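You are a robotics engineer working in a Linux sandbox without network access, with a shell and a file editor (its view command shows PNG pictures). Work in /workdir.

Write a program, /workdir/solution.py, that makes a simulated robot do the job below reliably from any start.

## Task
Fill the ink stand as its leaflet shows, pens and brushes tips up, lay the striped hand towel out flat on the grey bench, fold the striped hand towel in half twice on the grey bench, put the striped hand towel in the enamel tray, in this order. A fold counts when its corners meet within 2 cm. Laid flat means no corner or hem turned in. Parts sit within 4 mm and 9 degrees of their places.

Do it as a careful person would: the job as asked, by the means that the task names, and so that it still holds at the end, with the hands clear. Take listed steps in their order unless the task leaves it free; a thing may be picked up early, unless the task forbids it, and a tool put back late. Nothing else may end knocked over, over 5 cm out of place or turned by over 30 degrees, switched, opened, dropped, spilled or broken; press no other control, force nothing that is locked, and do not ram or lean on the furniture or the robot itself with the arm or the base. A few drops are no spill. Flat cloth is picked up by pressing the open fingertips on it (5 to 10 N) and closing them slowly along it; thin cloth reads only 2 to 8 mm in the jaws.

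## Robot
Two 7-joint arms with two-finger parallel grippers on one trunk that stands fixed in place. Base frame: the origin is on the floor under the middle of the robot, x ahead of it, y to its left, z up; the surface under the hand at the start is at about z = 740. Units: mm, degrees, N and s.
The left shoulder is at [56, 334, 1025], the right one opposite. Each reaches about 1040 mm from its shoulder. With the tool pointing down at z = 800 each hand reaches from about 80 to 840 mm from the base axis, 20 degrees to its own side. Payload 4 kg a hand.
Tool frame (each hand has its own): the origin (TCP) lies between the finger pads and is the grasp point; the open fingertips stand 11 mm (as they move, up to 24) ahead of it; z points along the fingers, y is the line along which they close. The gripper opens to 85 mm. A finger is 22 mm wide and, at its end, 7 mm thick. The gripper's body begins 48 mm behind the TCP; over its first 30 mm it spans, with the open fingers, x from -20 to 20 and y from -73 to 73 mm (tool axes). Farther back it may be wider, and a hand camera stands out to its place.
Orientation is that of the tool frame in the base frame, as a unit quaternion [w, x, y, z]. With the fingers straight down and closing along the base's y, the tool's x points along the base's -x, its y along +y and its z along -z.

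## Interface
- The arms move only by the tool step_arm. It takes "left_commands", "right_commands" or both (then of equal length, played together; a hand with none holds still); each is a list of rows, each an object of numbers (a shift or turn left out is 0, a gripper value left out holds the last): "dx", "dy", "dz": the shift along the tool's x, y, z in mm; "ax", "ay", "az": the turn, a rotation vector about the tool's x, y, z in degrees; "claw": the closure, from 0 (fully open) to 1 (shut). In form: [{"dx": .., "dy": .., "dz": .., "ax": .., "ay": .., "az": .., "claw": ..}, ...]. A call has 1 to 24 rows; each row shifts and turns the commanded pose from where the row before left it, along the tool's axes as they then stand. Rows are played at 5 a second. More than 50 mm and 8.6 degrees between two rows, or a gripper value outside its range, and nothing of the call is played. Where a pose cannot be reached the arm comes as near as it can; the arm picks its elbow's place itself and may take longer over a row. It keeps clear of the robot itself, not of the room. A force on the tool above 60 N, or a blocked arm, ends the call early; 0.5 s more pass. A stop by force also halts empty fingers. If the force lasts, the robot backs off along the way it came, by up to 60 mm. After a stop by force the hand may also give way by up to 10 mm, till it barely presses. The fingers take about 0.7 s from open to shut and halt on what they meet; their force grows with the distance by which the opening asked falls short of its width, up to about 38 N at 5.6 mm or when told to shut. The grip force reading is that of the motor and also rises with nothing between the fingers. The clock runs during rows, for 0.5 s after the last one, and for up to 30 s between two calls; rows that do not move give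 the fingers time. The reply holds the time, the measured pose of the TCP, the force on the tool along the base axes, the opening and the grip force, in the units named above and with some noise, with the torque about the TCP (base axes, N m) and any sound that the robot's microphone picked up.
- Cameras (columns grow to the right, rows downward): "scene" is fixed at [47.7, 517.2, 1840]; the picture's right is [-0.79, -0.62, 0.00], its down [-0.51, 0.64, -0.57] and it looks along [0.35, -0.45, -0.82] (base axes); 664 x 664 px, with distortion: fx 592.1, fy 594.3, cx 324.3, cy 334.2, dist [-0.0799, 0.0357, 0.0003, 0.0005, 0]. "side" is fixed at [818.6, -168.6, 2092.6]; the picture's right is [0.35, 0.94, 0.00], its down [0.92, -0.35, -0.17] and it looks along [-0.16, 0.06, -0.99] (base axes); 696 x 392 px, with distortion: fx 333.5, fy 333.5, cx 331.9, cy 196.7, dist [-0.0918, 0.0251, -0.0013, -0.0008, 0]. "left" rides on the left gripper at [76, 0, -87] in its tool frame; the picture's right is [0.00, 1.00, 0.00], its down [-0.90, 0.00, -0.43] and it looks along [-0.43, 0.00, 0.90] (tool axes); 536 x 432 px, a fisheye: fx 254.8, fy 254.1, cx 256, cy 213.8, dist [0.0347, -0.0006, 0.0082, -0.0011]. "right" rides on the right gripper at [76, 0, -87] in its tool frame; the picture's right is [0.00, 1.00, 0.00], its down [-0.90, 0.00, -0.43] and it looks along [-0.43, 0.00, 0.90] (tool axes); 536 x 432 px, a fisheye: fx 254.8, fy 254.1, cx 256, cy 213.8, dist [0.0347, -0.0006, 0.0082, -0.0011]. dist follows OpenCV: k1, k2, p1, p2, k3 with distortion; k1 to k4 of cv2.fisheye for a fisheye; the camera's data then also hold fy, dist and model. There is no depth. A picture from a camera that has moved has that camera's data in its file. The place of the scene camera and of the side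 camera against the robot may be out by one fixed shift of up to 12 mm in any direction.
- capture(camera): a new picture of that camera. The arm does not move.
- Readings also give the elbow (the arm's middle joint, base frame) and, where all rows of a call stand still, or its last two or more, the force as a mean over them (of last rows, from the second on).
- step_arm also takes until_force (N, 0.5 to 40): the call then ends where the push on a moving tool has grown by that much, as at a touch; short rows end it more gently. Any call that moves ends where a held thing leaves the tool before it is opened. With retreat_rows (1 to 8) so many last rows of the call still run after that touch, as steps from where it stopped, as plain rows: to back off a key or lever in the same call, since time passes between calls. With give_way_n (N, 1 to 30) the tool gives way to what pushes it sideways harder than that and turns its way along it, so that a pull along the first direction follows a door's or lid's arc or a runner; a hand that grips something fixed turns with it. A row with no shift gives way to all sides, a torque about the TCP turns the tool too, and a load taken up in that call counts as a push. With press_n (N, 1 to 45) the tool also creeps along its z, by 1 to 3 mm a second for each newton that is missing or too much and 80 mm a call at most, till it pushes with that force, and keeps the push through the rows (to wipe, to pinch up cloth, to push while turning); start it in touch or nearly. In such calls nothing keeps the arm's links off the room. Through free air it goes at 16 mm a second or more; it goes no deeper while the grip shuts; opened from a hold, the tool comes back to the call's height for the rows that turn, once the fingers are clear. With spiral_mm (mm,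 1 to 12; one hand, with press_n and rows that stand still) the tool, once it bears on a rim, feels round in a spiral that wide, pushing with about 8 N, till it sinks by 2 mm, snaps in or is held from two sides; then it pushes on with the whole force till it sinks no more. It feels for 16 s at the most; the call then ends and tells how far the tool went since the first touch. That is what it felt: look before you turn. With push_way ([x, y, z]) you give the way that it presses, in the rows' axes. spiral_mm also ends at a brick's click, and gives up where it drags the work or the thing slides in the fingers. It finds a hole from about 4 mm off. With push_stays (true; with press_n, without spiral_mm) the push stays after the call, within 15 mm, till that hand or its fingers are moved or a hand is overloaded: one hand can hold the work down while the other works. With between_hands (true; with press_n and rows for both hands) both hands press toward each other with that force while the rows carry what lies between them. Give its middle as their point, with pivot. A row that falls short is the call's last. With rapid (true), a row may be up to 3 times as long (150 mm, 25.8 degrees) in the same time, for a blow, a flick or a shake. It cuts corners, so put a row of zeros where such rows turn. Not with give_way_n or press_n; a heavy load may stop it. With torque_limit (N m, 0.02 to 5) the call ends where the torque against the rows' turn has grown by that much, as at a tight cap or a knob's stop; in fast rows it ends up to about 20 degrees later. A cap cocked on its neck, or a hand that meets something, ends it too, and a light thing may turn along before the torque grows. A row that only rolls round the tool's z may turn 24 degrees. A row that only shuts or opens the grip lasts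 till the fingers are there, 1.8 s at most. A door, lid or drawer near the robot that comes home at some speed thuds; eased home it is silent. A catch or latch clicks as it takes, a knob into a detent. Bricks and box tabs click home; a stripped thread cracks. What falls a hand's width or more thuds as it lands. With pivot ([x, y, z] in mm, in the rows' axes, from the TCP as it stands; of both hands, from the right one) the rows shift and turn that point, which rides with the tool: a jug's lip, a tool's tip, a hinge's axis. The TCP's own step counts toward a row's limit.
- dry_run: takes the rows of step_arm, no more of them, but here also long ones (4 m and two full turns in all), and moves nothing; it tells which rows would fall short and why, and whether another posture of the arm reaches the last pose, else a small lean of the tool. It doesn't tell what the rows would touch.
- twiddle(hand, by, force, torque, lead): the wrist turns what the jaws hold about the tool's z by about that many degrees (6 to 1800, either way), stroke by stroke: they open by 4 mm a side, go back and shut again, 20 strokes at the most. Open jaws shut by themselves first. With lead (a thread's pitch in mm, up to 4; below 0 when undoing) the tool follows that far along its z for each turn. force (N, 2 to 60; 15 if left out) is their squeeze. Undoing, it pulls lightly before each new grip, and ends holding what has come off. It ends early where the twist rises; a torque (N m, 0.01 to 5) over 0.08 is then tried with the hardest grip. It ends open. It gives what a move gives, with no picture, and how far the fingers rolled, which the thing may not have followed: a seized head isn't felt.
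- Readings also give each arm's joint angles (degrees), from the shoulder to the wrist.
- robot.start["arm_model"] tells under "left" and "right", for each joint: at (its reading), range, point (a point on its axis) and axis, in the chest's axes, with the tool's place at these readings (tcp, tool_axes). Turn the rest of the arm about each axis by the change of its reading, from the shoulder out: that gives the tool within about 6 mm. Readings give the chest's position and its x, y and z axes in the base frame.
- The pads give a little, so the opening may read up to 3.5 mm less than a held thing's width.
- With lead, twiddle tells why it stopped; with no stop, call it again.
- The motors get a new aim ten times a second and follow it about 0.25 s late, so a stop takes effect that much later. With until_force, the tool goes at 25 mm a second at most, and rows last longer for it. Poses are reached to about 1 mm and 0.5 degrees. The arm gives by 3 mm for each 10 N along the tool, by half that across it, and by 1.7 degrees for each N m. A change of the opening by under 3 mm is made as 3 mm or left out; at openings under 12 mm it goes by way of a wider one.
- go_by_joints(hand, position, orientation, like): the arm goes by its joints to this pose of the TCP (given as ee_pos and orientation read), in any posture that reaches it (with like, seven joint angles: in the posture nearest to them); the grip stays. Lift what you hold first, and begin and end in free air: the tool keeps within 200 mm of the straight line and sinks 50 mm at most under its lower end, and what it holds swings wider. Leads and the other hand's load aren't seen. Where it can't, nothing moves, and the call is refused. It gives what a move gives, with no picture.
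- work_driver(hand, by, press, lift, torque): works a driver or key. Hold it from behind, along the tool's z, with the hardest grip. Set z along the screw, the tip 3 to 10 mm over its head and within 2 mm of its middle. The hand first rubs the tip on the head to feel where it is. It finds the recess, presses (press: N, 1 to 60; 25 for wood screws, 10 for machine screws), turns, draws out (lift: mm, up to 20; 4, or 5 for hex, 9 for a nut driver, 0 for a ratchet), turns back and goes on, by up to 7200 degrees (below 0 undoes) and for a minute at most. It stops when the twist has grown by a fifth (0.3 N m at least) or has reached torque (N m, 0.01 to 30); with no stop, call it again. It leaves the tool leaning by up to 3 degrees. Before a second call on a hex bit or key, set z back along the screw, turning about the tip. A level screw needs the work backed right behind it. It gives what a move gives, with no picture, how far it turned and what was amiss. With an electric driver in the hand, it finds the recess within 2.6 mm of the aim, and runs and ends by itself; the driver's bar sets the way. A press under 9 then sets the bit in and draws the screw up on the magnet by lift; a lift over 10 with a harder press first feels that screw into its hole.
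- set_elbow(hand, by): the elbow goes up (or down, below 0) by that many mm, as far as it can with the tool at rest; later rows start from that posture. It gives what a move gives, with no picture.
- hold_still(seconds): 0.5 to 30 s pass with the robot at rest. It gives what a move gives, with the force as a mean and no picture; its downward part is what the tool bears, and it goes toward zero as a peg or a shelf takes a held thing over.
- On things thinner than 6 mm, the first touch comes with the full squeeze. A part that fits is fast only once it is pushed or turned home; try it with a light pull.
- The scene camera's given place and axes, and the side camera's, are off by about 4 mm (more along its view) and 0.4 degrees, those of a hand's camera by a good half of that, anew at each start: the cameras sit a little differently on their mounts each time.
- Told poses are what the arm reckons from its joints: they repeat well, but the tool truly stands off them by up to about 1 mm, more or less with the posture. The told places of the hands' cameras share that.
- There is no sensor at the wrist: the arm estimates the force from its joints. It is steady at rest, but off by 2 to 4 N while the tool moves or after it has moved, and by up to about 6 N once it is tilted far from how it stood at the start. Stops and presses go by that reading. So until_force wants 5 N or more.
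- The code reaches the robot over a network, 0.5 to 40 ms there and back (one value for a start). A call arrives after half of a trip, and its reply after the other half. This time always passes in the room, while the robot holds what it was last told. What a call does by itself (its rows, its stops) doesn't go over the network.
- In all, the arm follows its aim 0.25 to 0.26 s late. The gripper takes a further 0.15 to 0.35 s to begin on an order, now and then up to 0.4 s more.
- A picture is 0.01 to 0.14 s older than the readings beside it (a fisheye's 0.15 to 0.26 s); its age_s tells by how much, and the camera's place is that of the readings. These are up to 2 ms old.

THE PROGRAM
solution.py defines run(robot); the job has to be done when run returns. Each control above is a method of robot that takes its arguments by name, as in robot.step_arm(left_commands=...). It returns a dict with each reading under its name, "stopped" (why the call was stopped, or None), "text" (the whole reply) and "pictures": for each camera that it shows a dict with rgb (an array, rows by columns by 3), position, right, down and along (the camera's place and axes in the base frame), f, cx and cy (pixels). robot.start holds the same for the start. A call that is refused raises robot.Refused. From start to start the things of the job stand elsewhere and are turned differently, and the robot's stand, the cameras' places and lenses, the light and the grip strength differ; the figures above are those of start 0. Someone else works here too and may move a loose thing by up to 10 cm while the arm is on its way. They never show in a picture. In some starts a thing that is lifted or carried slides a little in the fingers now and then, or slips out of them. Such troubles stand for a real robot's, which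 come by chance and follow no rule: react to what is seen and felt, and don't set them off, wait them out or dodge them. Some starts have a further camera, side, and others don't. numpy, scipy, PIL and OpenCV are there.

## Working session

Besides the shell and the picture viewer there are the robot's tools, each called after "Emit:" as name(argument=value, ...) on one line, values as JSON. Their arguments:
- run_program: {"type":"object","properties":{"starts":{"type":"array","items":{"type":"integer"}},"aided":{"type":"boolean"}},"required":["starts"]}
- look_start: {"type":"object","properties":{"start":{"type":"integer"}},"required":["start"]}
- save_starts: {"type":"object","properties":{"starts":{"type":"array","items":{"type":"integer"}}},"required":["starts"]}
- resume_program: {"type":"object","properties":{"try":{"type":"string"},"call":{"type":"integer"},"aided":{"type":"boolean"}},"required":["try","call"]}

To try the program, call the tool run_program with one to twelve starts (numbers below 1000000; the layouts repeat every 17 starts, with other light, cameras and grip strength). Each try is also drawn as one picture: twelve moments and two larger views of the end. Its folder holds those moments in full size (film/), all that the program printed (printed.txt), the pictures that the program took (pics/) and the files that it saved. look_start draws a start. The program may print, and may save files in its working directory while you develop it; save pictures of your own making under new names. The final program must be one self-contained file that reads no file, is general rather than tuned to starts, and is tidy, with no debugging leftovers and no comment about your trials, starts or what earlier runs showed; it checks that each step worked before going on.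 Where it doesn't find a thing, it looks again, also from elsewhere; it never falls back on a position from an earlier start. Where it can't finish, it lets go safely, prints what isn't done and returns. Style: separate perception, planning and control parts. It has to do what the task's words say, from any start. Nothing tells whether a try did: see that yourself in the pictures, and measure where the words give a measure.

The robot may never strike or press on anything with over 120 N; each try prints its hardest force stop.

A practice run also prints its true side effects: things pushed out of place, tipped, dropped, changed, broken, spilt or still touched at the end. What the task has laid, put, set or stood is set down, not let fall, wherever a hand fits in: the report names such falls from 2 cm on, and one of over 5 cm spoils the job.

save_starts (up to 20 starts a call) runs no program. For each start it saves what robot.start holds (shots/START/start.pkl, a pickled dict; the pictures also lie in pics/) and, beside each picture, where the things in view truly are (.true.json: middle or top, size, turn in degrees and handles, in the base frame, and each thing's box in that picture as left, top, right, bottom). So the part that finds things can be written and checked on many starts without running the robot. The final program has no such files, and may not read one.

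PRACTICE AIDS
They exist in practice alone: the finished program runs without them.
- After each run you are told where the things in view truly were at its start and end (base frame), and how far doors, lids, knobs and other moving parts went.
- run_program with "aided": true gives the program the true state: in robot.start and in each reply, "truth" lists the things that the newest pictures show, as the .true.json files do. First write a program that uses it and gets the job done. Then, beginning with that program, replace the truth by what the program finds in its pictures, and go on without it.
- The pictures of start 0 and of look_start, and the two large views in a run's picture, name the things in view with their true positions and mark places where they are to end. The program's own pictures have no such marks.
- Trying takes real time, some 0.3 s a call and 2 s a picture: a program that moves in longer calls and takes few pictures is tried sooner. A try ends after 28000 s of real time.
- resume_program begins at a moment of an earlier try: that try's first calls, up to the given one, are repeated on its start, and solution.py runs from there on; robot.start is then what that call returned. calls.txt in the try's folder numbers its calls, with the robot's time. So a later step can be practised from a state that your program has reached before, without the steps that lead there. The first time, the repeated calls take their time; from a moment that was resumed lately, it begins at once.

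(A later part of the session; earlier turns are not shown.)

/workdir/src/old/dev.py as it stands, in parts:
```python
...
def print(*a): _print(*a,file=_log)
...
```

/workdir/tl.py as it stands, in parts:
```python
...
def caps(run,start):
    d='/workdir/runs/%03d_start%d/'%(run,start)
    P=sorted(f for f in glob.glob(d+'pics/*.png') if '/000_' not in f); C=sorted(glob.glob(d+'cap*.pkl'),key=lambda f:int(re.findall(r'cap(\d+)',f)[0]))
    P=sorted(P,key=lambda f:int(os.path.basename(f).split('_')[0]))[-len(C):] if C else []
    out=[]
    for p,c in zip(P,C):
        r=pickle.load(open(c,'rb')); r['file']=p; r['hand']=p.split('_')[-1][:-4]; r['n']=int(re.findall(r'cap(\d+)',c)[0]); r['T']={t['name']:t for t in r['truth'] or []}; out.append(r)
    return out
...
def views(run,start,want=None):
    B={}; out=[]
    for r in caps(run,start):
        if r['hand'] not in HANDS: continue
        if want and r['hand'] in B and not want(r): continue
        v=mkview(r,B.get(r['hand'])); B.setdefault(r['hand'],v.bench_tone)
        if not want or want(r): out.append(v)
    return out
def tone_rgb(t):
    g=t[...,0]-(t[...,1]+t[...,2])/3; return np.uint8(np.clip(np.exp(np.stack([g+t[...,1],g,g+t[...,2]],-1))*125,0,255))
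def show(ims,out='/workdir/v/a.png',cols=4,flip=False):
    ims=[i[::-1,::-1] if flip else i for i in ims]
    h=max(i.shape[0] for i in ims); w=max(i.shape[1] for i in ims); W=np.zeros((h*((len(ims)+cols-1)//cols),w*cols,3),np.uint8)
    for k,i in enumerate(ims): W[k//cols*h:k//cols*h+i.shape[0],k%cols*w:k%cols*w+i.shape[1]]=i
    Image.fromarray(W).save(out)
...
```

```bash
cd /workdir; cat src/c0_arm.py src/c1_plan.py src/b3_scene.py
```

```text
# --------------------------------------------------------------------------------------
# Planning: the arms' paths and postures
# --------------------------------------------------------------------------------------

UPPER_ARM, FOREARM, HAND_LENGTH = 421.0, 314.0, 309.0


def shoulder(hand):
    return np.array([60.0, 335.0 * SIDE[hand], 1025.0])


def wrist_roll(hand, pose):
    """How far the camera is turned from the way the arm points."""
    pointing = heading(pose.point - pose.axes[:, 2] * HAND_LENGTH - shoulder(hand))
    return abs(facing_and_lean(hand, pose.axes)[0] - pointing)


def reachable(hand, pose, roll=125.0):
    """Whether the arm holds this tool pose with its elbow up and its joints off their ends."""
    span = pose.point - pose.axes[:, 2] * HAND_LENGTH - shoulder(hand)
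    length = np.linalg.norm(span)
    if not 262.0 < length < 715.0:
        return False
    bend = np.arccos((length ** 2 + FOREARM ** 2 - UPPER_ARM ** 2) / (2 * length * FOREARM))
    forearm = unit(span) * np.cos(bend) - unit(UP - unit(span) * unit(span)[2]) * np.sin(bend)
    return angle_between(forearm, pose.axes[:, 2]) < 110.0 and wrist_roll(hand, pose) < roll


def line_of(hand, start, end, rows):
    """Tool poses on the way from one to another, with the roll kept inside the wrist's range."""
    first, last = facing_and_lean(hand, start.axes), facing_and_lean(hand, end.axes)
    poses = []
    for share in np.arange(1, rows + 1) / rows:
        angles = first + (last - first) * share
        poses.append(Pose(start.point + (end.point - start.point) * share, tool_axes(angles[0], angles[1:])))
    return poses


def rows_needed(hand, start, end, step):
    change = facing_and_lean(hand, end.axes) - facing_and_lean(hand, start.axes)
    swing = np.hypot(abs(change[0]) + 0.5 * np.linalg.norm(change[1:]), np.linalg.norm(change[1:]))
    return int(max(1, np.ceil(np.linalg.norm(end.point - start.point) / step), np.ceil(swing / 8.0)))


def path_through(hand, poses, step=45.0):
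    """One pose per row, from the first of these poses through the others."""
    return [pose for start, end in zip(poses, poses[1:]) for pose in line_of(hand, start, end, rows_needed(hand, start, end, step))]


class Arm:
    """An arm's kinematics. The robot follows rows with the least joint motion, so its elbow drifts."""

    def __init__(self, start, hand):
        model = start["arm_model"][hand]
        chest = Pose(np.array(start["chest position"], float), np.array(start["chest axes"], float).T)
        self.side, self.told, self.limits = SIDE[hand], np.array(model["at"], float), np.array(model["range"], float)
        self.points, self.axes = chest.place(model["point"]), np.array(model["axis"], float) @ chest.axes.T
        self.tool = Pose(chest.place(model["tcp"]), chest.axes @ np.array(model["tool_axes"], float).T)

    def links(self, joints):
        """The tool's pose, and a point on each joint's axis with its direction."""
        frame, points, axes = Pose(np.zeros(3), np.eye(3)), [], []
        for point, axis, swing in zip(self.points, self.axes, turn(self.axes * (joints - self.told)[:, None])):
            points.append(frame.place(point))
            axes.append(frame.axes @ axis)
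            frame = Pose(frame.place(point - swing @ point), frame.axes @ swing)
        return Pose(frame.place(self.tool.point), frame.axes @ self.tool.axes), np.array(points), np.array(axes)

    def followed(self, joints, goal):
        """The joints after a short move of the tool to `goal`."""
        for _ in range(3):
            tool, points, axes = self.links(joints)
            jacobian = np.vstack([np.cross(axes, tool.point - points).T / 1000.0, axes.T])
            miss = np.r_[(goal.point - tool.point) / 1000.0, Rotation.from_matrix(goal.axes @ tool.axes.T).as_rotvec()]
            joints = joints + np.degrees(jacobian.T @ np.linalg.solve(jacobian @ jacobian.T + 1e-4 * np.eye(6), miss))
        return joints

    def swing_axes(self, span):
        """Across the line from shoulder to wrist: the way up, and the way outward."""
        top = unit(UP - unit(span) * unit(span)[2])
        return np.array([top, self.side * np.cross(top, unit(span))])

    def posture(self, pose, swivel, wrist_sign):
        """The joints for a tool pose, with the elbow swung outward by `swivel` and the wrist bent one way or the other."""
        span = pose.point - pose.axes[:, 2] * HAND_LENGTH - self.points[1]
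        cos = np.clip((UPPER_ARM ** 2 + span @ span - FOREARM ** 2) / (2 * UPPER_ARM * np.linalg.norm(span)), -1.0, 1.0)
        upper = unit(span) * cos + way(swivel) @ self.swing_axes(span) * np.sqrt(1.0 - cos ** 2)
        wanted = [UP, upper, span - upper * UPPER_ARM, pose.axes[:, 2], pose.axes[:, 0]]
        joints = np.zeros(7)
        joints[1::2] = np.array([angle_between(*wanted[index:index + 2]) for index in range(3)]) * [1.0, 1.0, wrist_sign]
        for index in range(4):
            tool, points, axes = self.links(joints)
            now, goal, axis = (points[3] - points[1], points[5] - points[3], tool.axes[:, 2], tool.axes[:, 0])[index], wanted[index + 1], axes[2 * index]
            joints[2 * index] = heading([now @ goal - (now @ axis) * (goal @ axis), np.cross(now, goal) @ axis])
        return self.followed(joints, pose)

    def strain(self, joints, path, wall):
        """How near a path comes to the joints' ends, the wall or a straight wrist. Under 0 it is easy, from 10 on it would fail."""
        worst = -10.0
        for pose in path:
            joints = self.followed(joints, pose)
            tool, points, _ = self.links(joints)
            swivel = heading(self.swing_axes(points[5] - points[1]) @ (points[3] - points[1]))
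            slack = np.minimum(joints - self.limits[:, 0], self.limits[:, 1] - joints) * [0.4, 1.0, 0.4, 2.0, 0.4, 2.0, 0.4]
            worst = max(worst, 11.0 - slack.min(), 0.25 * (wall + 125.0 - points[3, 1]), 0.25 * (abs(swivel - 15.0) - 38.0),
                        0.5 * (16.0 - abs(joints[5])), 3.0 * np.linalg.norm(tool.point - pose.point) - 10.0)
            if worst > 40.0:
                break
        return float(worst)

    def best_posture(self, joints, path, wall):
        """The posture at the first pose of a path from which it goes best, and its strain; nearer to `joints` is better."""
        postures = [self.posture(path[0], swivel, sign) for swivel in (20.0, 5.0, 35.0, -12.0, 48.0) for sign in (1.0, -1.0)]
        postures = [posture for posture in postures if abs(posture[4]) < 140.0] or postures
        strains = [self.strain(posture, path, wall) for posture in postures]
        best = np.argmin([max(strain, -3.0) + 0.02 * abs(posture - joints).max() + 0.1 * index
                          for index, (strain, posture) in enumerate(zip(strains, postures))])
        return postures[best], strains[best]


# --------------------------------------------------------------------------------------
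# Planning: clearance and grips
# --------------------------------------------------------------------------------------

def hand_points(opening):
    """Points on the outside of a hand and its camera, in the tool frame."""
    half, tip = opening / 2, FINGER_REACH - 13.0 * (opening / 85.0) ** 3
    finger = np.vstack([box_points((-11, half, tip - 38), (11, half + 7, tip), 3),
                        box_points((-15, half, tip - 62), (15, half + 26, tip - 42), 3),
                        box_points((-20, 10, -78), (20, 50 + half * 0.55, -52), 3)])
    body = [ring_points(radius, z, 10) for radius, z in ((39, -85), (40, -110), (44, -140), (46, -180), (46, -230), (50, -300))]
    return np.vstack([finger, finger * [1, -1, 1], *body, CAMERA_MOUNT + box_points((-21, -21, -26), (21, 21, 14), 3)])


class Relief:
    """A height map of all that the hands have to keep clear of; before the first survey, a cautious guess."""

    CELL = 4.0

    def __init__(self, scene, without=None, towel=True):
        self.plan = plan = Plan([], (60.0, -1000.0), (1150.0, 760.0), BENCH_Z, self.CELL)
        if scene is None:
            self.heights, self.wall = BENCH_Z + np.where(plan.xy[..., 0] < 640.0, 190.0, 290.0), -650.0
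            return
        bench = scene.resample(scene.bench, plan)
        known = np.zeros(bench.shape, bool)
        heights = np.full(bench.shape, BENCH_Z, np.float32)

        def add(mask, top):
            heights[mask] = np.maximum(heights, top)[mask]
            known[grown(mask, 14 / self.CELL)] = True

        if scene.board is not None:
            add(plan.inside(footprint(scene.board, scene.board_size)), BOARD_TOP)
        if scene.tray is not None:
            floor = plan.inside(footprint(scene.tray, TRAY_SIZE - 30.0))
            add(floor, TRAY_FLOOR)
            add(plan.inside(footprint(scene.tray, TRAY_SIZE + 6.0)) & ~floor, TRAY_TOP)
        if scene.stand is not None:
            add(plan.inside(footprint(scene.stand, STAND_SIZE + 4.0)), STAND_TOP)
            for part in scene.seated - {without}:
                seat = scene.seat_of(part)
                if part.shape is BOTTLE:
                    add(plan.inside(footprint(seat, (32.0, 32.0))), SEAT_Z + 39.0)
                add(plan.near(seat.point, {BOTTLE: 12.0, POT: 19.0, PEN: 10.0}[part.shape]), SEAT_Z + part.shape.height)
        for part, spots in scene.spots.items():
            if part.shape is not PEN and spots and part not in scene.seated:
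                add(plan.near(spots[0], 27.0), BENCH_Z if part is without else scene.floor_under(spots[0]) + part.shape.height)
        if scene.towel is not None:
            cloth = scene.resample(scene.towel, plan)
            rise = np.minimum(85.0, 15.0 + 2.0 * self.CELL * ndimage.distance_transform_edt(cloth))
            add(cloth, BENCH_Z + rise * towel)
        if scene.leaflet is not None:
            local = scene.leaflet.local(np.dstack([plan.xy, heights]))
            add((local[..., 0] > -5.0) & (local[..., 0] < 280.0) & (np.abs(local[..., 1]) < 225.0), BENCH_Z + np.minimum(2.05 * (local[..., 0] + 5.0), 275.0))
        add(opened(shrunk(bench, 3) & scene.resample(scene.plan.seen & ~scene.bare, plan) & ~known, 2), BENCH_Z + 50.0)
        self.wall = float(plan.xy[bench][:, 1].min())
        heights[plan.xy[..., 1] < self.wall + 30.0] = 2000.0
        self.heights = heights
        free = bench & (heights < BENCH_Z + 1.0) & scene.resample(scene.plan.seen, plan)
        self.room = (ndimage.distance_transform_edt(free) * self.CELL).astype(np.float32)

    def clearance(self, pose, points):
        """The least height of these tool points above what lies under them."""
        world = pose.place(points)
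        cells = np.clip(np.round((world[:, :2] - self.plan.low) / self.CELL).astype(int), 0, np.array(self.heights.shape) - 1)
        return float((world[:, 2] - self.heights[cells[:, 0], cells[:, 1]]).min())

    def free_places(self, room, cost, count=150):
        """Bare places of the bench with so much room around them, the cheapest first."""
        places, rooms = self.plan.xy[::4, ::4].reshape(-1, 2), self.room[::4, ::4].ravel()
        places, rooms = places[rooms >= room], rooms[rooms >= room]
        return places[np.argsort(cost(places, rooms))][:count]


def crossing_level(hand, start, goal, relief, points):
    """The height at which a hand can go straight from above one pose to above another."""
    across = path_through(hand, [start.at_height(BENCH_Z), start.at_height(BENCH_Z), goal.at_height(BENCH_Z)], 8.0)
    return BENCH_Z + 22.0 - min(relief.clearance(pose, points) for pose in across)


def swing_route(hand, arm, joints, start, goals, level, relief, points):
    """A way by the joints from above `start` to above the first goal, into the posture that suits all goals best."""
    for higher in (0.0, 30.0, 65.0, 110.0, 170.0):
        leaving, arrival = (pose.at_height(max(pose.point[2], level + higher)) for pose in (start, goals[0]))
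        first = joints
        for pose in path_through(hand, [start, leaving]):
            first = arm.followed(first, pose)
        last, strain = arm.best_posture(first, [arrival] + path_through(hand, [arrival, *goals]), relief.wall)
        swing = [arm.links(first + (last - first) * share)[0] for share in np.linspace(0.0, 1.0, 30)]
        if min(relief.clearance(pose, points) for pose in swing) > 20.0:
            return leaving, arrival, last, strain
    return None


def camera_above(hand, point, height, facing, tilt=0.0):
    """The tool pose that puts its camera this high over a point, the wrist leaning away from the camera by `tilt`."""
    axes = tool_axes(facing, -tilt * way(facing))
    return Pose(at(point, BENCH_Z + height) - axes @ CAMERA_MOUNT, axes)


def viewpoint(hand, relief, point, height, facing=None, tilts=(0.0, 15.0, -12.0, 28.0), load=None):
    """A tool pose that is in reach and clear of things, with the camera over a point; None if there is none."""
    points = hand_points(85.0) if load is None else np.vstack([hand_points(20.0), load])
    if facing is None:
        facing = heading(at(point, 0.0) - shoulder(hand))
    for higher in (0.0, 50.0, 100.0, 160.0):
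        for turned in (0.0, 40.0, -40.0, 80.0, -80.0, 115.0, -115.0):
            for tilt in tilts:
                pose = camera_above(hand, point, height + higher, facing + turned, tilt)
                if reachable(hand, pose) and relief.clearance(pose, points) > 20.0:
                    return pose
    return None


@dataclass
class Grip:
    """A hand's hold on a part: the tool's frame in the part's frame."""
    hand: str
    part: Part
    tool: Pose
    opening: float

    def tool_for(self, frame):
        return Pose(frame.place(self.tool.point), frame.axes @ self.tool.axes)

    def part_in(self, tool):
        axes = tool.axes @ self.tool.axes.T
        return Pose(tool.point - axes @ self.tool.point, axes)

    @property
    def load(self):
        return self.tool.local(np.vstack([*self.part.shape.pieces, UP * self.part.shape.height]))


def on_its_side(frame):
    """The same axis as `frame`, rolled so that x points down and y is level."""
    axis = frame.axes[:, 2]
    level = unit(np.cross(UP, axis))
    return Pose(frame.point, np.array([np.cross(level, axis), level, axis]).T)


def standing_grips(hand, part):
    """From above, on the upper part of the body."""
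    return [Grip(hand, part, Pose(UP * 47.0, tool_axes(facing)), part.shape.width + 22.0)
            for facing in range(0, 360, 90 if part.shape is BOTTLE else 15)]


def lying_grips(hand, part, frame, floor, slanted):
    """Across a lying part. A slanted grip comes from the side of its top, so that the hand can then stand it up."""
    grips = []
    for angle, flip in ((40.0, 1.0),) if slanted else ((90.0, 1.0), (90.0, -1.0)):
        cos, sin = way(angle)
        along = {(PEN, True): 62.0, (PEN, False): 60.0, (BOTTLE, True): 37.0, (BOTTLE, False): 20.0, (POT, True): 38.0, (POT, False): 26.0}[part.shape, slanted]
        axes = np.array([[-cos * flip, 0.0, -sin * flip], [0.0, flip, 0.0], [sin, 0.0, -cos]]).T
        lowest = -(frame.axes @ axes @ box_points((-11, 0, 0), (11, 0, FINGER_REACH)).T)[2].min()
        above = max(8.0, floor + 1.5 + lowest - frame.place(UP * (along - 11.0 * slanted))[2])
        grips.append(Grip(hand, part, Pose(np.array([-above, 0.0, along]), axes), part.shape.width + (16.0 if part.shape is PEN else 22.0)))
    return grips


def best_grip(grips, frame, relief, least=-1.0):
    """Of the grips in reach, the one with the most room for the hand and the least roll of the wrist."""
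    scored = []
    for grip in grips:
        tool = grip.tool_for(frame)
        if reachable(grip.hand, tool):
            rooms = [relief.clearance(tool, hand_points(grip.opening + more)) for more in (0.0, 14.0)]
            if rooms[0] > least:
                scored.append((min(rooms[0], 5.0) + 0.3 * min(rooms[1], 5.0) - 0.03 * wrist_roll(grip.hand, tool), grip))
    return max(scored, key=lambda entry: entry[0])[1] if scored else None


def resting_place(grip, relief, near, floor_lying, lying, avoid=()):
    """Where the held part can be set down so that the right hand can take it on from there."""
    part, hand = grip.part, grip.hand

    def cost(places, rooms):
        return 0.25 * np.linalg.norm(places - near[:2], axis=1) - np.minimum(rooms, 90.0)

    for place in relief.free_places(45.0, cost, 400):
        if any(distance(place, spot) < 60.0 for spot in avoid) or not 330.0 < distance(place, shoulder("right")) < 640.0:
            continue
        if lying:
            frames = [lying_frame(place - way(angle) * part.shape.height / 2, floor_lying, angle) for angle in (-90, -60, -120, -30, -150, 0, 180)]
        else:
            frames = [level_frame(place, BENCH_Z, angle) for angle in range(0, 360, 30)]
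            frames.sort(key=lambda frame: wrist_roll(hand, grip.tool_for(frame)))
        for frame in frames:
            tool = grip.tool_for(frame)
            if not reachable(hand, tool, 115.0):
                continue
            points = np.vstack([hand_points(grip.opening), grip.load])
            own_low = tool.place(points)[:, 2].min() - BENCH_Z
            if relief.clearance(tool, points) < min(own_low, 10.0) - 0.5:
                continue
            if not lying or best_grip(lying_grips("right", part, frame, BENCH_Z, True), frame, relief) is not None:
                return frame
    return None


def seating_frame(grip, scene, relief, opening):
    """The part's frame in its seat, turned so that the hand has room. A pen's flats go square to the stand."""
    part = grip.part
    base = facing_and_lean(grip.hand, grip.tool_for(level_frame((0.0, 0.0), 0.0, 0.0)).axes)[0]
    if part.shape is PEN:
        facings = (-60.0, -120.0, -90.0, -75.0, -105.0) if opening > 12.1 else (-90.0, -75.0, -105.0, -60.0)
    else:
        facings = (0.0, 90.0, -90.0)
    frames = [scene.seat_of(part, facing - base) for facing in facings]
    body = hand_points(grip.opening)
    body = body[body[:, 2] < -30.0]
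    frames = [frame for frame in frames if reachable(grip.hand, grip.tool_for(frame), 135.0)]
    return max(frames, key=lambda frame: min(8.0, relief.clearance(grip.tool_for(frame), body)), default=None)


def towel_in_the_way(scene):
    """Whether the towel lies on the stand or against a part that is still to be seated."""
    if scene.towel is None:
        return False
    plan, reach = scene.plan, np.zeros_like(scene.towel)
    if scene.stand is None:
        return True
    reach |= plan.inside(footprint(scene.stand, STAND_SIZE + 8.0))
    for part, spots in scene.spots.items():
        if part.shape is not PEN and part not in scene.seated:
            if not spots:
                return True
            reach |= plan.near(spots[0], 40.0)
    return plan.area(reach & scene.towel) > 60.0


def towel_handles(scene):
    """Points well inside the heap, away from the stand and the parts, to lift it by."""
    plan, cloth = scene.plan, scene.towel.copy()
    if scene.stand is not None:
        cloth &= ~plan.inside(footprint(scene.stand, STAND_SIZE + 50.0))
    for spots in scene.spots.values():
        if spots:
            cloth &= ~plan.near(spots[0], 45.0)
    depth, handles = ndimage.distance_transform_edt(cloth), []
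    while depth.max() > 0 and len(handles) < 4:
        handles.append(plan.xy.reshape(-1, 2)[depth.argmax()])
        depth[plan.near(handles[-1], 45.0)] = 0
    return handles


def towel_siding(scene):
    """A bare place for the heap while the stand is filled, and the way in which it has the most room."""
    relief = Relief(scene, towel=False)
    taken = relief.room == 0
    if scene.stand is not None:
        lane = level_frame(scene.stand.place([25.0, -150.0, 0.0]), BENCH_Z, scene.stand.yaw)
        taken |= relief.plan.inside(footprint(lane, (90.0, 110.0)))
    room = ndimage.distance_transform_edt(~taken) * relief.CELL
    places = relief.plan.xy
    span = np.linalg.norm(places - shoulder("right")[:2], axis=-1)
    score = np.where((span > 290.0) & (span < 640.0), np.minimum(room, 130.0) - 0.04 * span, -1000.0)
    place = places.reshape(-1, 2)[score.argmax()]
    angle = max(range(0, 180, 15), key=lambda angle: relief.plan.values(room, place + np.outer([-60.0, 60.0], way(angle))).min())
    return place, way(angle)


@dataclass
class Scene:
    """What is known of the bench: from a survey, and from closer looks since."""
    plan: Plan
    bench: np.ndarray
    bare: np.ndarray
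    front: float
    leaflet: Pose
    behind: np.ndarray
    stand: Pose
    board: Pose
    board_size: np.ndarray
    tray: Pose
    towel: np.ndarray = None
    spots: dict = field(default_factory=dict)
    seated: set = field(default_factory=set)

    def resample(self, mask, plan):
        return self.plan.values(mask, plan.xy) > 0.5

    def furniture(self, plan, tray=True):
        """Mask in another plan of all that cannot be the towel on the bench."""
        mask = ~self.resample(self.bench & ~self.behind, plan)
        if self.board is not None:
            mask |= plan.inside(footprint(self.board, self.board_size + 4.0)) & ~coloured(plan, "stripe") & (plan.tones[..., 2] < -0.15)
        if tray and self.tray is not None:
            mask |= plan.inside(footprint(self.tray, TRAY_SIZE + 14.0))
        return mask

    def floor_under(self, xy):
        for frame, size, z in ((self.stand, STAND_SIZE, STAND_TOP), (self.board, self.board_size, BOARD_TOP), (self.tray, TRAY_SIZE, TRAY_FLOOR)):
            if frame is not None and (np.abs(frame.local(at(xy, 0.0))[:2]) < size / 2).all():
                return z
        return BENCH_Z

    def towel_middle(self):
        return None if self.towel is None else self.plan.xy[self.towel].mean(0)

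    def towel_seen(self, cloth):
        """Where the towel lay before, the bench is bare now."""
        if self.towel is not None:
            self.bare |= grown(self.towel, 8) & self.bench
        mask = cloth.plan.values(cloth.mask, self.plan.xy) > 0.5
        self.towel = mask if mask.any() else None

    def seat_of(self, part, turned=0.0):
        return level_frame(self.stand.place(at(part.seat, 0.0)), SEAT_Z, self.stand.yaw + turned)


SURVEY_LOW, SURVEY_HIGH = (150.0, -860.0), (1000.0, 580.0)


def read_scene(views, seated):
    """Make a Scene from views that cover the bench."""
    plan = Plan(views, SURVEY_LOW, SURVEY_HIGH, BENCH_Z + 20.0, 2.0)
    ground = Plan(views, SURVEY_LOW, SURVEY_HIGH, BENCH_Z, 2.0)
    top = blobs(opened(closed(coloured(ground, "bench"), 2), 6), 1)[0]
    bench = hull_of(top)
    middle = np.abs(ground.xy[0, :, 1] - np.median(ground.xy[top][:, 1])) < 300.0
    front = float(np.median(ground.xy[top[:, middle].argmax(0), 0, 0]))
    bench &= ground.xy[..., 0] >= front
    leaflet, behind = find_leaflet(plan)
    board, board_size = find_board(plan)
    shaded = (np.abs(plan.tones[..., 1:]) < 0.06).all(-1) & (plan.tones[..., 0] < 0.15) & (plan.tones[..., 0] > -0.4)
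    scene = Scene(plan, bench, closed(shaded & plan.seen, 3) & bench, front, leaflet, behind, find_stand(plan, behind),
                  board, board_size, find_tray(plan, behind | ~grown(bench, 20)), seated=seated)
    scene.towel = find_towel(plan, scene.furniture(plan))
    for part in PARTS:
        if part not in seated:
            scene.spots[part] = loose_spots(part, views, scene, SURVEY_LOW, SURVEY_HIGH)
    return scene


def loose_spots(part, views, scene, low, high):
    """Places on the bench where a part may be; those on the stand or the towel come last."""
    spots = part_spots(part, views, low, high, lambda plan: ~scene.resample(shrunk(scene.bench, 5) & ~scene.behind, plan))
    inner = shrunk(scene.towel, 8) if scene.towel is not None else np.zeros_like(scene.bench)

    def doubt(spot):
        return (scene.floor_under(spot) == STAND_TOP) + float(scene.plan.values(inner, spot))

    return sorted(spots, key=doubt)


def shows_seated(view, scene, part):
    """Whether the part shows where its seat would put it."""
    seat = scene.seat_of(part)
    if part.shape is POT:
        found = fit_pot([view], seat.point[:2], (SEAT_Z,))
        return found is not None and distance(found.point, seat.point) < 5.0
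    points = np.outer(np.arange(60.0, 101.0, 4.0), UP) if part.shape is PEN else ring_points(6.0, BOTTLE.height)
    pixels = view.project(seat.place(points))
    light, red, blue = view.sample(view.tones, pixels).T
    if part.colour == "black":
        return bool(np.mean((np.abs(red - 0.03) < 0.1) & (light < 0.0)) > 0.7)
    return bool(view.sample(grown(coloured(view, part.colour), 1).astype(np.float32), pixels).mean() > 0.6)
```

```bash
cd /workdir; cat src/e2_stand.py
```

```text
class StandFiller:
    """The first step: every part into its seat, in the leaflet's order."""

    def __init__(self, worker):
        self.worker, self.hands = worker, worker.hands
        self.calibrated = False

    @property
    def scene(self):
        return self.worker.scene

    def run(self):
        for attempt in range(4):
            if self.scene.stand is None and attempt:
                self.worker.survey(aside=40.0 * (-1) ** attempt)
            elif towel_in_the_way(self.scene):
                self.move_towel_aside()
        if self.scene.stand is None:
            raise Unfinished("the ink stand was not found")
        self.calibrate()
        for _ in range(3):
            for part in PARTS:
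                if part not in self.scene.seated:
                    self.seat(part)
            if self.check():
                return
        raise Unfinished("not in the ink stand: " + ", ".join(part.name for part in PARTS if part not in self.scene.seated))

    def move_towel_aside(self):
        worker, hands, scene = self.worker, self.hands, self.scene
        relief, (place, along) = Relief(scene), towel_siding(scene)
        for handle in towel_handles(scene):
            facings = [heading(at(handle, 0.0) - shoulder("right")) + turned for turned in (0.0, 45.0, -45.0, 90.0, -90.0)]
            tools = [Pose(at(handle, BENCH_Z + 28.0), tool_axes(facing)) for facing in facings]
            solid = Relief(scene, towel=False)
            tool = max(tools, key=lambda tool: min(4.0, solid.clearance(tool, hand_points(45.0))))
            if not (reachable("right", tool) and worker.travel("right", tool.at_height(BENCH_Z + 115.0), relief, opening=40.0)):
                continue
            hands.move("right", tool.at_height(BENCH_Z + 45.0), until_force=8.0)
            if hands.pose("right").point[2] < BENCH_Z + 56.0 and worker.pinch({"right": tool}, 40.0):
                high = BENCH_Z + 430.0
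                over = Pose(at(place - along * 15.0, high), tool_axes(heading(at(place, 0.0) - shoulder("right"))))
                if hands.move("right", tool.at_height(high), over, step=25.0) is None:
                    hands.move("right", over.at_height(BENCH_Z + 200.0), Pose(at(place + along * 35.0, BENCH_Z + 55.0), over.axes), step=25.0)
                break
            hands.move("right", tool.at_height(BENCH_Z + 115.0), opening=40.0)
        hands.stay(["right"], 2, opening=55.0)
        worker.survey()

    def find_stand_in(self, view):
        """Fit the stand in one view, from where it was or else from where its colour shows."""
        rough = find_stand(Plan.around([view], self.scene.stand.point, 260.0, STAND_TOP, 2.0))
        fits = [fit_stand([view], start) for start in (self.scene.stand, rough) if start is not None]
        stand, _, agreeing = max(fits, key=lambda fit: fit[2])
        return stand if agreeing > 0.22 else None

    def look_at_stand(self, load=None):
        """Update the stand's frame from a close look; return that view, or None."""
        for higher in (0.0, 90.0, 40.0):
            stand = self.scene.stand
            view = self.worker.look_down("right", stand.point, 215.0 + higher, Relief(self.scene), facing=stand.yaw, load=load)
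            found = self.find_stand_in(view) if view else None
            if found is not None:
                self.scene.stand = found
                if distance(found.point, stand.point) < 30.0:
                    return view
        return None

    def calibrate(self):
        """Find how the right camera sits on its mount, from views of the empty stand."""
        worker = self.worker
        for _ in range(3):
            first = self.look_at_stand()
            stand, relief = self.scene.stand, Relief(self.scene)
            views = [first] + [worker.look_down("right", stand.place(shift), height, relief, facing=stand.yaw + turned)
                               for shift, height, turned in (((-10, 0, 0), 215.0, 90.0), ((-20, 0, 0), 300.0, 0.0), ((-15, -20, 0), 230.0, -75.0))]
            stand, error, agreeing = fit_stand([view for view in views if view is not None], stand, calibrate=True)
            note("calibrate", stand, error, agreeing)
            if agreeing > 0.3:
                self.scene.stand, worker.mount_error["right"] = stand, error
                return

    def examine(self, part, spot):
        """The frame of a part near `spot`, from two close looks; None if it does not show there."""
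        worker, relief = self.worker, Relief(self.scene)
        for _ in range(3):
            hand = "right" if distance(spot, shoulder("right")) < 690.0 else "left"
            options = {"facing": 90.0, "tilts": (25.0, 10.0, 0.0)} if part.shape is PEN and hand == "right" else {}
            first = worker.look_down(hand, spot, 225.0, relief, **options)
            if first is None:
                return None
            spots = loose_spots(part, [first], self.scene, spot - 140.0, spot + 140.0)
            seen = min(spots[:2], key=lambda other: distance(other, spot), default=spot)
            if distance(seen, spot) > 35.0:
                spot = seen
                continue
            beside = Pose(first.tool.point + first.tool.axes[:, 0] * 60.0, first.tool.axes)
            if not (reachable(hand, beside) and relief.clearance(beside, hand_points(85.0)) > 15.0):
                beside = first.tool.shifted(-first.tool.axes[:, 0] * 45.0 + UP * 25.0)
            self.hands.move(hand, beside)
            frame = fit_part(part, [first, worker.look(hand)], seen)
            note("examine", part, frame)
            if frame is not None:
                self.scene.spots[part] = [frame.place(UP * min(part.shape.height / 2, PEN_SHAFT / 2))[:2]]
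                return frame
            if not spots:
                return None
        return None

    def locate(self, part):
        """Look for a part where it was; then survey again, from elsewhere, and under the towel."""
        for attempt in range(4):
            if attempt == 2 and self.scene.towel is not None:
                self.move_towel_aside()
            elif attempt:
                stand = self.scene.stand
                self.worker.survey(aside=(0.0, 45.0, -45.0)[attempt - 1])
                self.scene.stand = self.scene.stand or stand
            for spot in list(self.scene.spots.get(part, []))[:3]:
                frame = self.examine(part, spot)
                if frame is not None:
                    return frame
        return None

    def seat(self, part):
        """Take a part to its seat. One that lies badly, or is out of the right hand's reach, is first set down anew."""
        for _ in range(9):
            frame = self.locate(part)
            if frame is None:
                return
            scene, middle = self.scene, frame.place(UP * part.shape.height / 2)
            if tilt_of(frame) < 8.0 and np.linalg.norm(frame.point - scene.seat_of(part).point) < 7.0:
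                scene.seated.add(part)
                return
            relief, floor = Relief(scene, without=part), scene.floor_under(middle)
            if tilt_of(frame) < 45.0 and part.shape is not PEN:
                floors = {scene.floor_under(middle + at(way(angle) * 19.0, 0.0)) for angle in range(0, 360, 45)}
                level = len(floors) == 1 and tilt_of(frame) < 5.0
                if level and abs(frame.point[2] - floor) < 9.0:
                    frame = frame.at_height(floor)
                choices = [(standing_grips("right", part), "seat" if level else "stand"), (standing_grips("left", part), "stand")]
            else:
                frame = on_its_side(frame)
                if part.shape is PEN and abs(tilt_of(frame) - 90.0) < 3.0:
                    frame = frame.at_height(min((BENCH_Z + 6.0, BOARD_TOP + 6.0, BOARD_TOP + 15.0, frame.point[2] + 0.0),
                                                key=lambda z: abs(z - frame.point[2]) or 4.0))
                choices = [(lying_grips("right", part, frame, floor, True), "seat" if part.shape is PEN else "stand")]
                if part.shape is not PEN:
                    choices.append((lying_grips("left", part, frame, floor, True), "stand"))
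                choices += [(lying_grips(hand, part, frame, floor, False), "lay") for hand in ("right", "left")]
            solid = Relief(scene, without=part, towel=False)
            plans = ((best_grip(grips, frame, heights, least), then)
                     for heights, least in ((relief, -1.0), (solid, -1.0), (solid, -30.0)) for grips, then in choices)
            grip, then = next((plan for plan in plans if plan[0] is not None), (None, None))
            note("plan", part, grip and grip.hand, then)
            if grip is None:
                return
            if not self.pick(grip, frame, relief):
                continue
            if then == "seat" and self.insert(grip):
                scene.seated.add(part)
                return
            self.set_down(grip, lying=then == "lay" or part.shape is PEN)

    def holds(self, grip):
        """Whether the part is between the fingers as it was gripped."""
        width = grip.part.shape.width
        return width - 3.5 < self.hands.opening(grip.hand) < width + 3.5

    def pick(self, grip, frame, relief):
        hands, hand, tool = self.hands, grip.hand, grip.tool_for(frame)
        above = tool.shifted(UP * (25.0 if grip.part.shape is PEN else 42.0))
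        if not self.worker.travel(hand, above, relief, opening=grip.opening, then=[tool]):
            return False
        hands.move(hand, tool, until_force=9.0)
        if hands.pose(hand).point[2] < tool.point[2] + 6.0:
            grip.tool = Pose(frame.local(hands.aim[hand].point), grip.tool.axes)
            hands.stay([hand], 3, opening=0.0)
            if self.holds(grip):
                hands.move(hand, tool.shifted(UP * 14.0), step=14.0)
                if self.holds(grip):
                    return True
        hands.stay([hand], 2, opening=grip.opening)
        hands.move(hand, above.shifted(UP * 20.0))
        return False

    def let_go(self, grip):
        """Open a little and leave the part without brushing it."""
        hands, hand = self.hands, grip.hand
        hands.stay([hand], 3, opening=grip.part.shape.width + 13.0)
        tool = hands.aim[hand]
        upright = tilt_of(grip.part_in(tool)) < 45.0
        back = -tool.axes[:, 2] * 48.0 if upright else UP * 45.0
        hands.move(hand, tool.shifted(back), step=16.0)

    def set_down(self, grip, lying):
        """Put the held part on a bare place of the bench, by touch, as it may have slid in the fingers."""
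        hands, hand, part = self.hands, grip.hand, grip.part
        relief, tried = Relief(self.scene, without=part), []
        load = np.vstack([grip.load, grip.load - hands.aim[hand].axes.T @ UP * 15.0])
        for _ in range(4):
            self.scene.spots[part] = [hands.pose(hand).point[:2]]
            if hands.opening(hand) < 2.0:
                return
            frame = resting_place(grip, relief, hands.aim[hand].point, BENCH_Z + part.shape.width / 2, lying, tried)
            if frame is None:
                break
            tool = grip.tool_for(frame)
            tried.append(frame.place(UP * min(part.shape.height, PEN_SHAFT) / 2)[:2])
            if self.worker.travel(hand, tool.shifted(UP * 38.0), relief, load, then=[tool]) and hands.opening(hand) > 2.0:
                self.scene.spots[part] = [tried[-1]]
                break
        hands.move(hand, hands.aim[hand].at_height(BENCH_Z + 5.0), until_force=6.0)
        self.let_go(grip)

    def insert(self, grip):
        """Lower the held part into its seat; tell whether it is in."""
        hands, hand, part = self.hands, grip.hand, grip.part
        for _ in range(3):
            if not self.holds(grip) or self.look_at_stand(grip.load) is None or not self.holds(grip):
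                return False
            relief = Relief(self.scene, without=part)
            frame = seating_frame(grip, self.scene, relief, hands.opening(hand))
            if frame is None:
                return False
            seated = grip.tool_for(frame)
            beside = self.scene.stand.axes[:, 1] * (17.0 if part.shape is PEN else 0.0)
            over = seated.shifted(beside + UP * (STAND_TOP - SEAT_Z + 12.0))
            if not (self.worker.travel(hand, over, relief, grip.load, then=[seated]) and self.holds(grip)):
                return False
            sunk = self.lower_pen(grip, frame) if part.shape is PEN else self.lower_bottle(grip, seated)
            if sunk:
                self.let_go(grip)
                note("seated", part)
                return True
            hands.move(hand, hands.aim[hand].shifted(UP * 30.0), step=15.0)
            hands.forget_press([hand])
        return False

    def press_down(self, hand, force, **options):
        self.hands.stay([hand], 3, press_n=force, push_way=(self.hands.aim[hand].axes.T @ -UP).tolist(), **options)

    def lower_bottle(self, grip, seated):
        """One that lands on the rim is eased in by a spiral. One that has slid in the fingers is home higher up."""
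        hands, hand = self.hands, grip.hand
        hands.move(hand, seated.shifted(-UP * 5.0), until_force=6.0)
        landed = hands.pose(hand).point[2]
        note("touch", grip.part, landed - seated.point[2])
        if self.holds(grip) and landed > seated.point[2] + 7.0:
            self.press_down(hand, 9.0, spiral_mm=5.0)
            note("spiral", grip.part, hands.pose(hand).point[2] - seated.point[2])
        return hands.pose(hand).point[2] < max(seated.point[2] + 13.0, landed - 13.0)

    def lower_pen(self, grip, frame):
        """Stand the pen beside its hole, so that one picture shows both on one level, then shift it by what that shows."""
        hands, hand, part = self.hands, grip.hand, grip.part
        if hands.move(hand, hands.aim[hand].shifted(-UP * 20.0), until_force=6.0) is None:
            return False
        note("touch", part, STAND_TOP - grip.part_in(hands.pose(hand)).point[2])
        view = self.worker.look(hand)
        foot, hole = find_foot(view, part, grip.part_in(view.tool).point), find_hole(view, frame.point)
        note("sight", part, foot is not None and foot - grip.part_in(view.tool).point, hole is not None and hole - frame.point, float(find_hole.score))
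        if foot is None or hole is None:
            return False
        on_rim = Pose(view.tool.point + hole - foot, hands.aim[hand].axes)
        hands.move(hand, hands.aim[hand].shifted(UP * 7.0), on_rim.shifted(UP * 7.0), on_rim.shifted(UP * 4.0), step=9.0)
        note("touch", part, "over")
        hands.move(hand, on_rim.shifted(-UP * 25.0), until_force=6.0)
        note("touch", part, on_rim.point[2] - hands.pose(hand).point[2])
        if self.holds(grip) and 1.5 < on_rim.point[2] - hands.pose(hand).point[2] < 16.0:
            self.press_down(hand, 11.0)
            note("spiral", part, on_rim.point[2] - hands.pose(hand).point[2])
        return on_rim.point[2] - hands.pose(hand).point[2] > 13.0

    def check(self):
        """Look at the filled stand from its front; whatever does not show in its seat is no longer counted in."""
        scene = self.scene
        self.look_at_stand()
        view = self.worker.look_down("right", scene.stand.place([-75.0, 0.0, 0.0]), 330.0, Relief(scene), facing=scene.stand.yaw, tilts=(20.0, 10.0, 0.0))
        for part in list(scene.seated):
            if view is not None and not shows_seated(view, scene, part):
                note("not seated", part)
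                scene.seated.discard(part)
                scene.spots[part] = [scene.seat_of(part).point[:2]]
        return len(scene.seated) == len(PARTS)
```

```bash
cd /workdir; cat > t1.py <<'E'
exec(open('tl.py').read())
vs=views(24,29,lambda r:r['n'] in (110,112,124,126,134,136))
ims=[]
for v in vs:
    print(v.rec['n'],v.rec['hand'],'stored',v.rec['bench'],'now',v.bench_tone, v.rgb.max())
    ims.append(v.rgb); ims.append(tone_rgb(v.tones))
show(ims,cols=4)
print([ (r['n'],r['hand']) for r in caps(24,29)])
E
python3 t1.py
```

```text
112 left stored [ 5.14  0.02 -0.12] now [ 5.11  0.02 -0.12] 255
126 left stored [ 5.14  0.02 -0.12] now [ 5.39  0.03 -0.13] 236
136 left stored [ 5.14  0.02 -0.12] now [ 5.19  0.02 -0.12] 255
[(4, 'left'), (6, 'right'), (10, 'right'), (13, 'right'), (16, 'right'), (27, 'left'), (30, 'left'), (47, 'left'), (50, 'left'), (63, 'left'), (70, 'left'), (73, 'left'), (93, 'right'), (96, 'right'), (109, 'left'), (112, 'left'), (126, 'left'), (133, 'left'), (136, 'left'), (153, 'left'), (156, 'left')]
```

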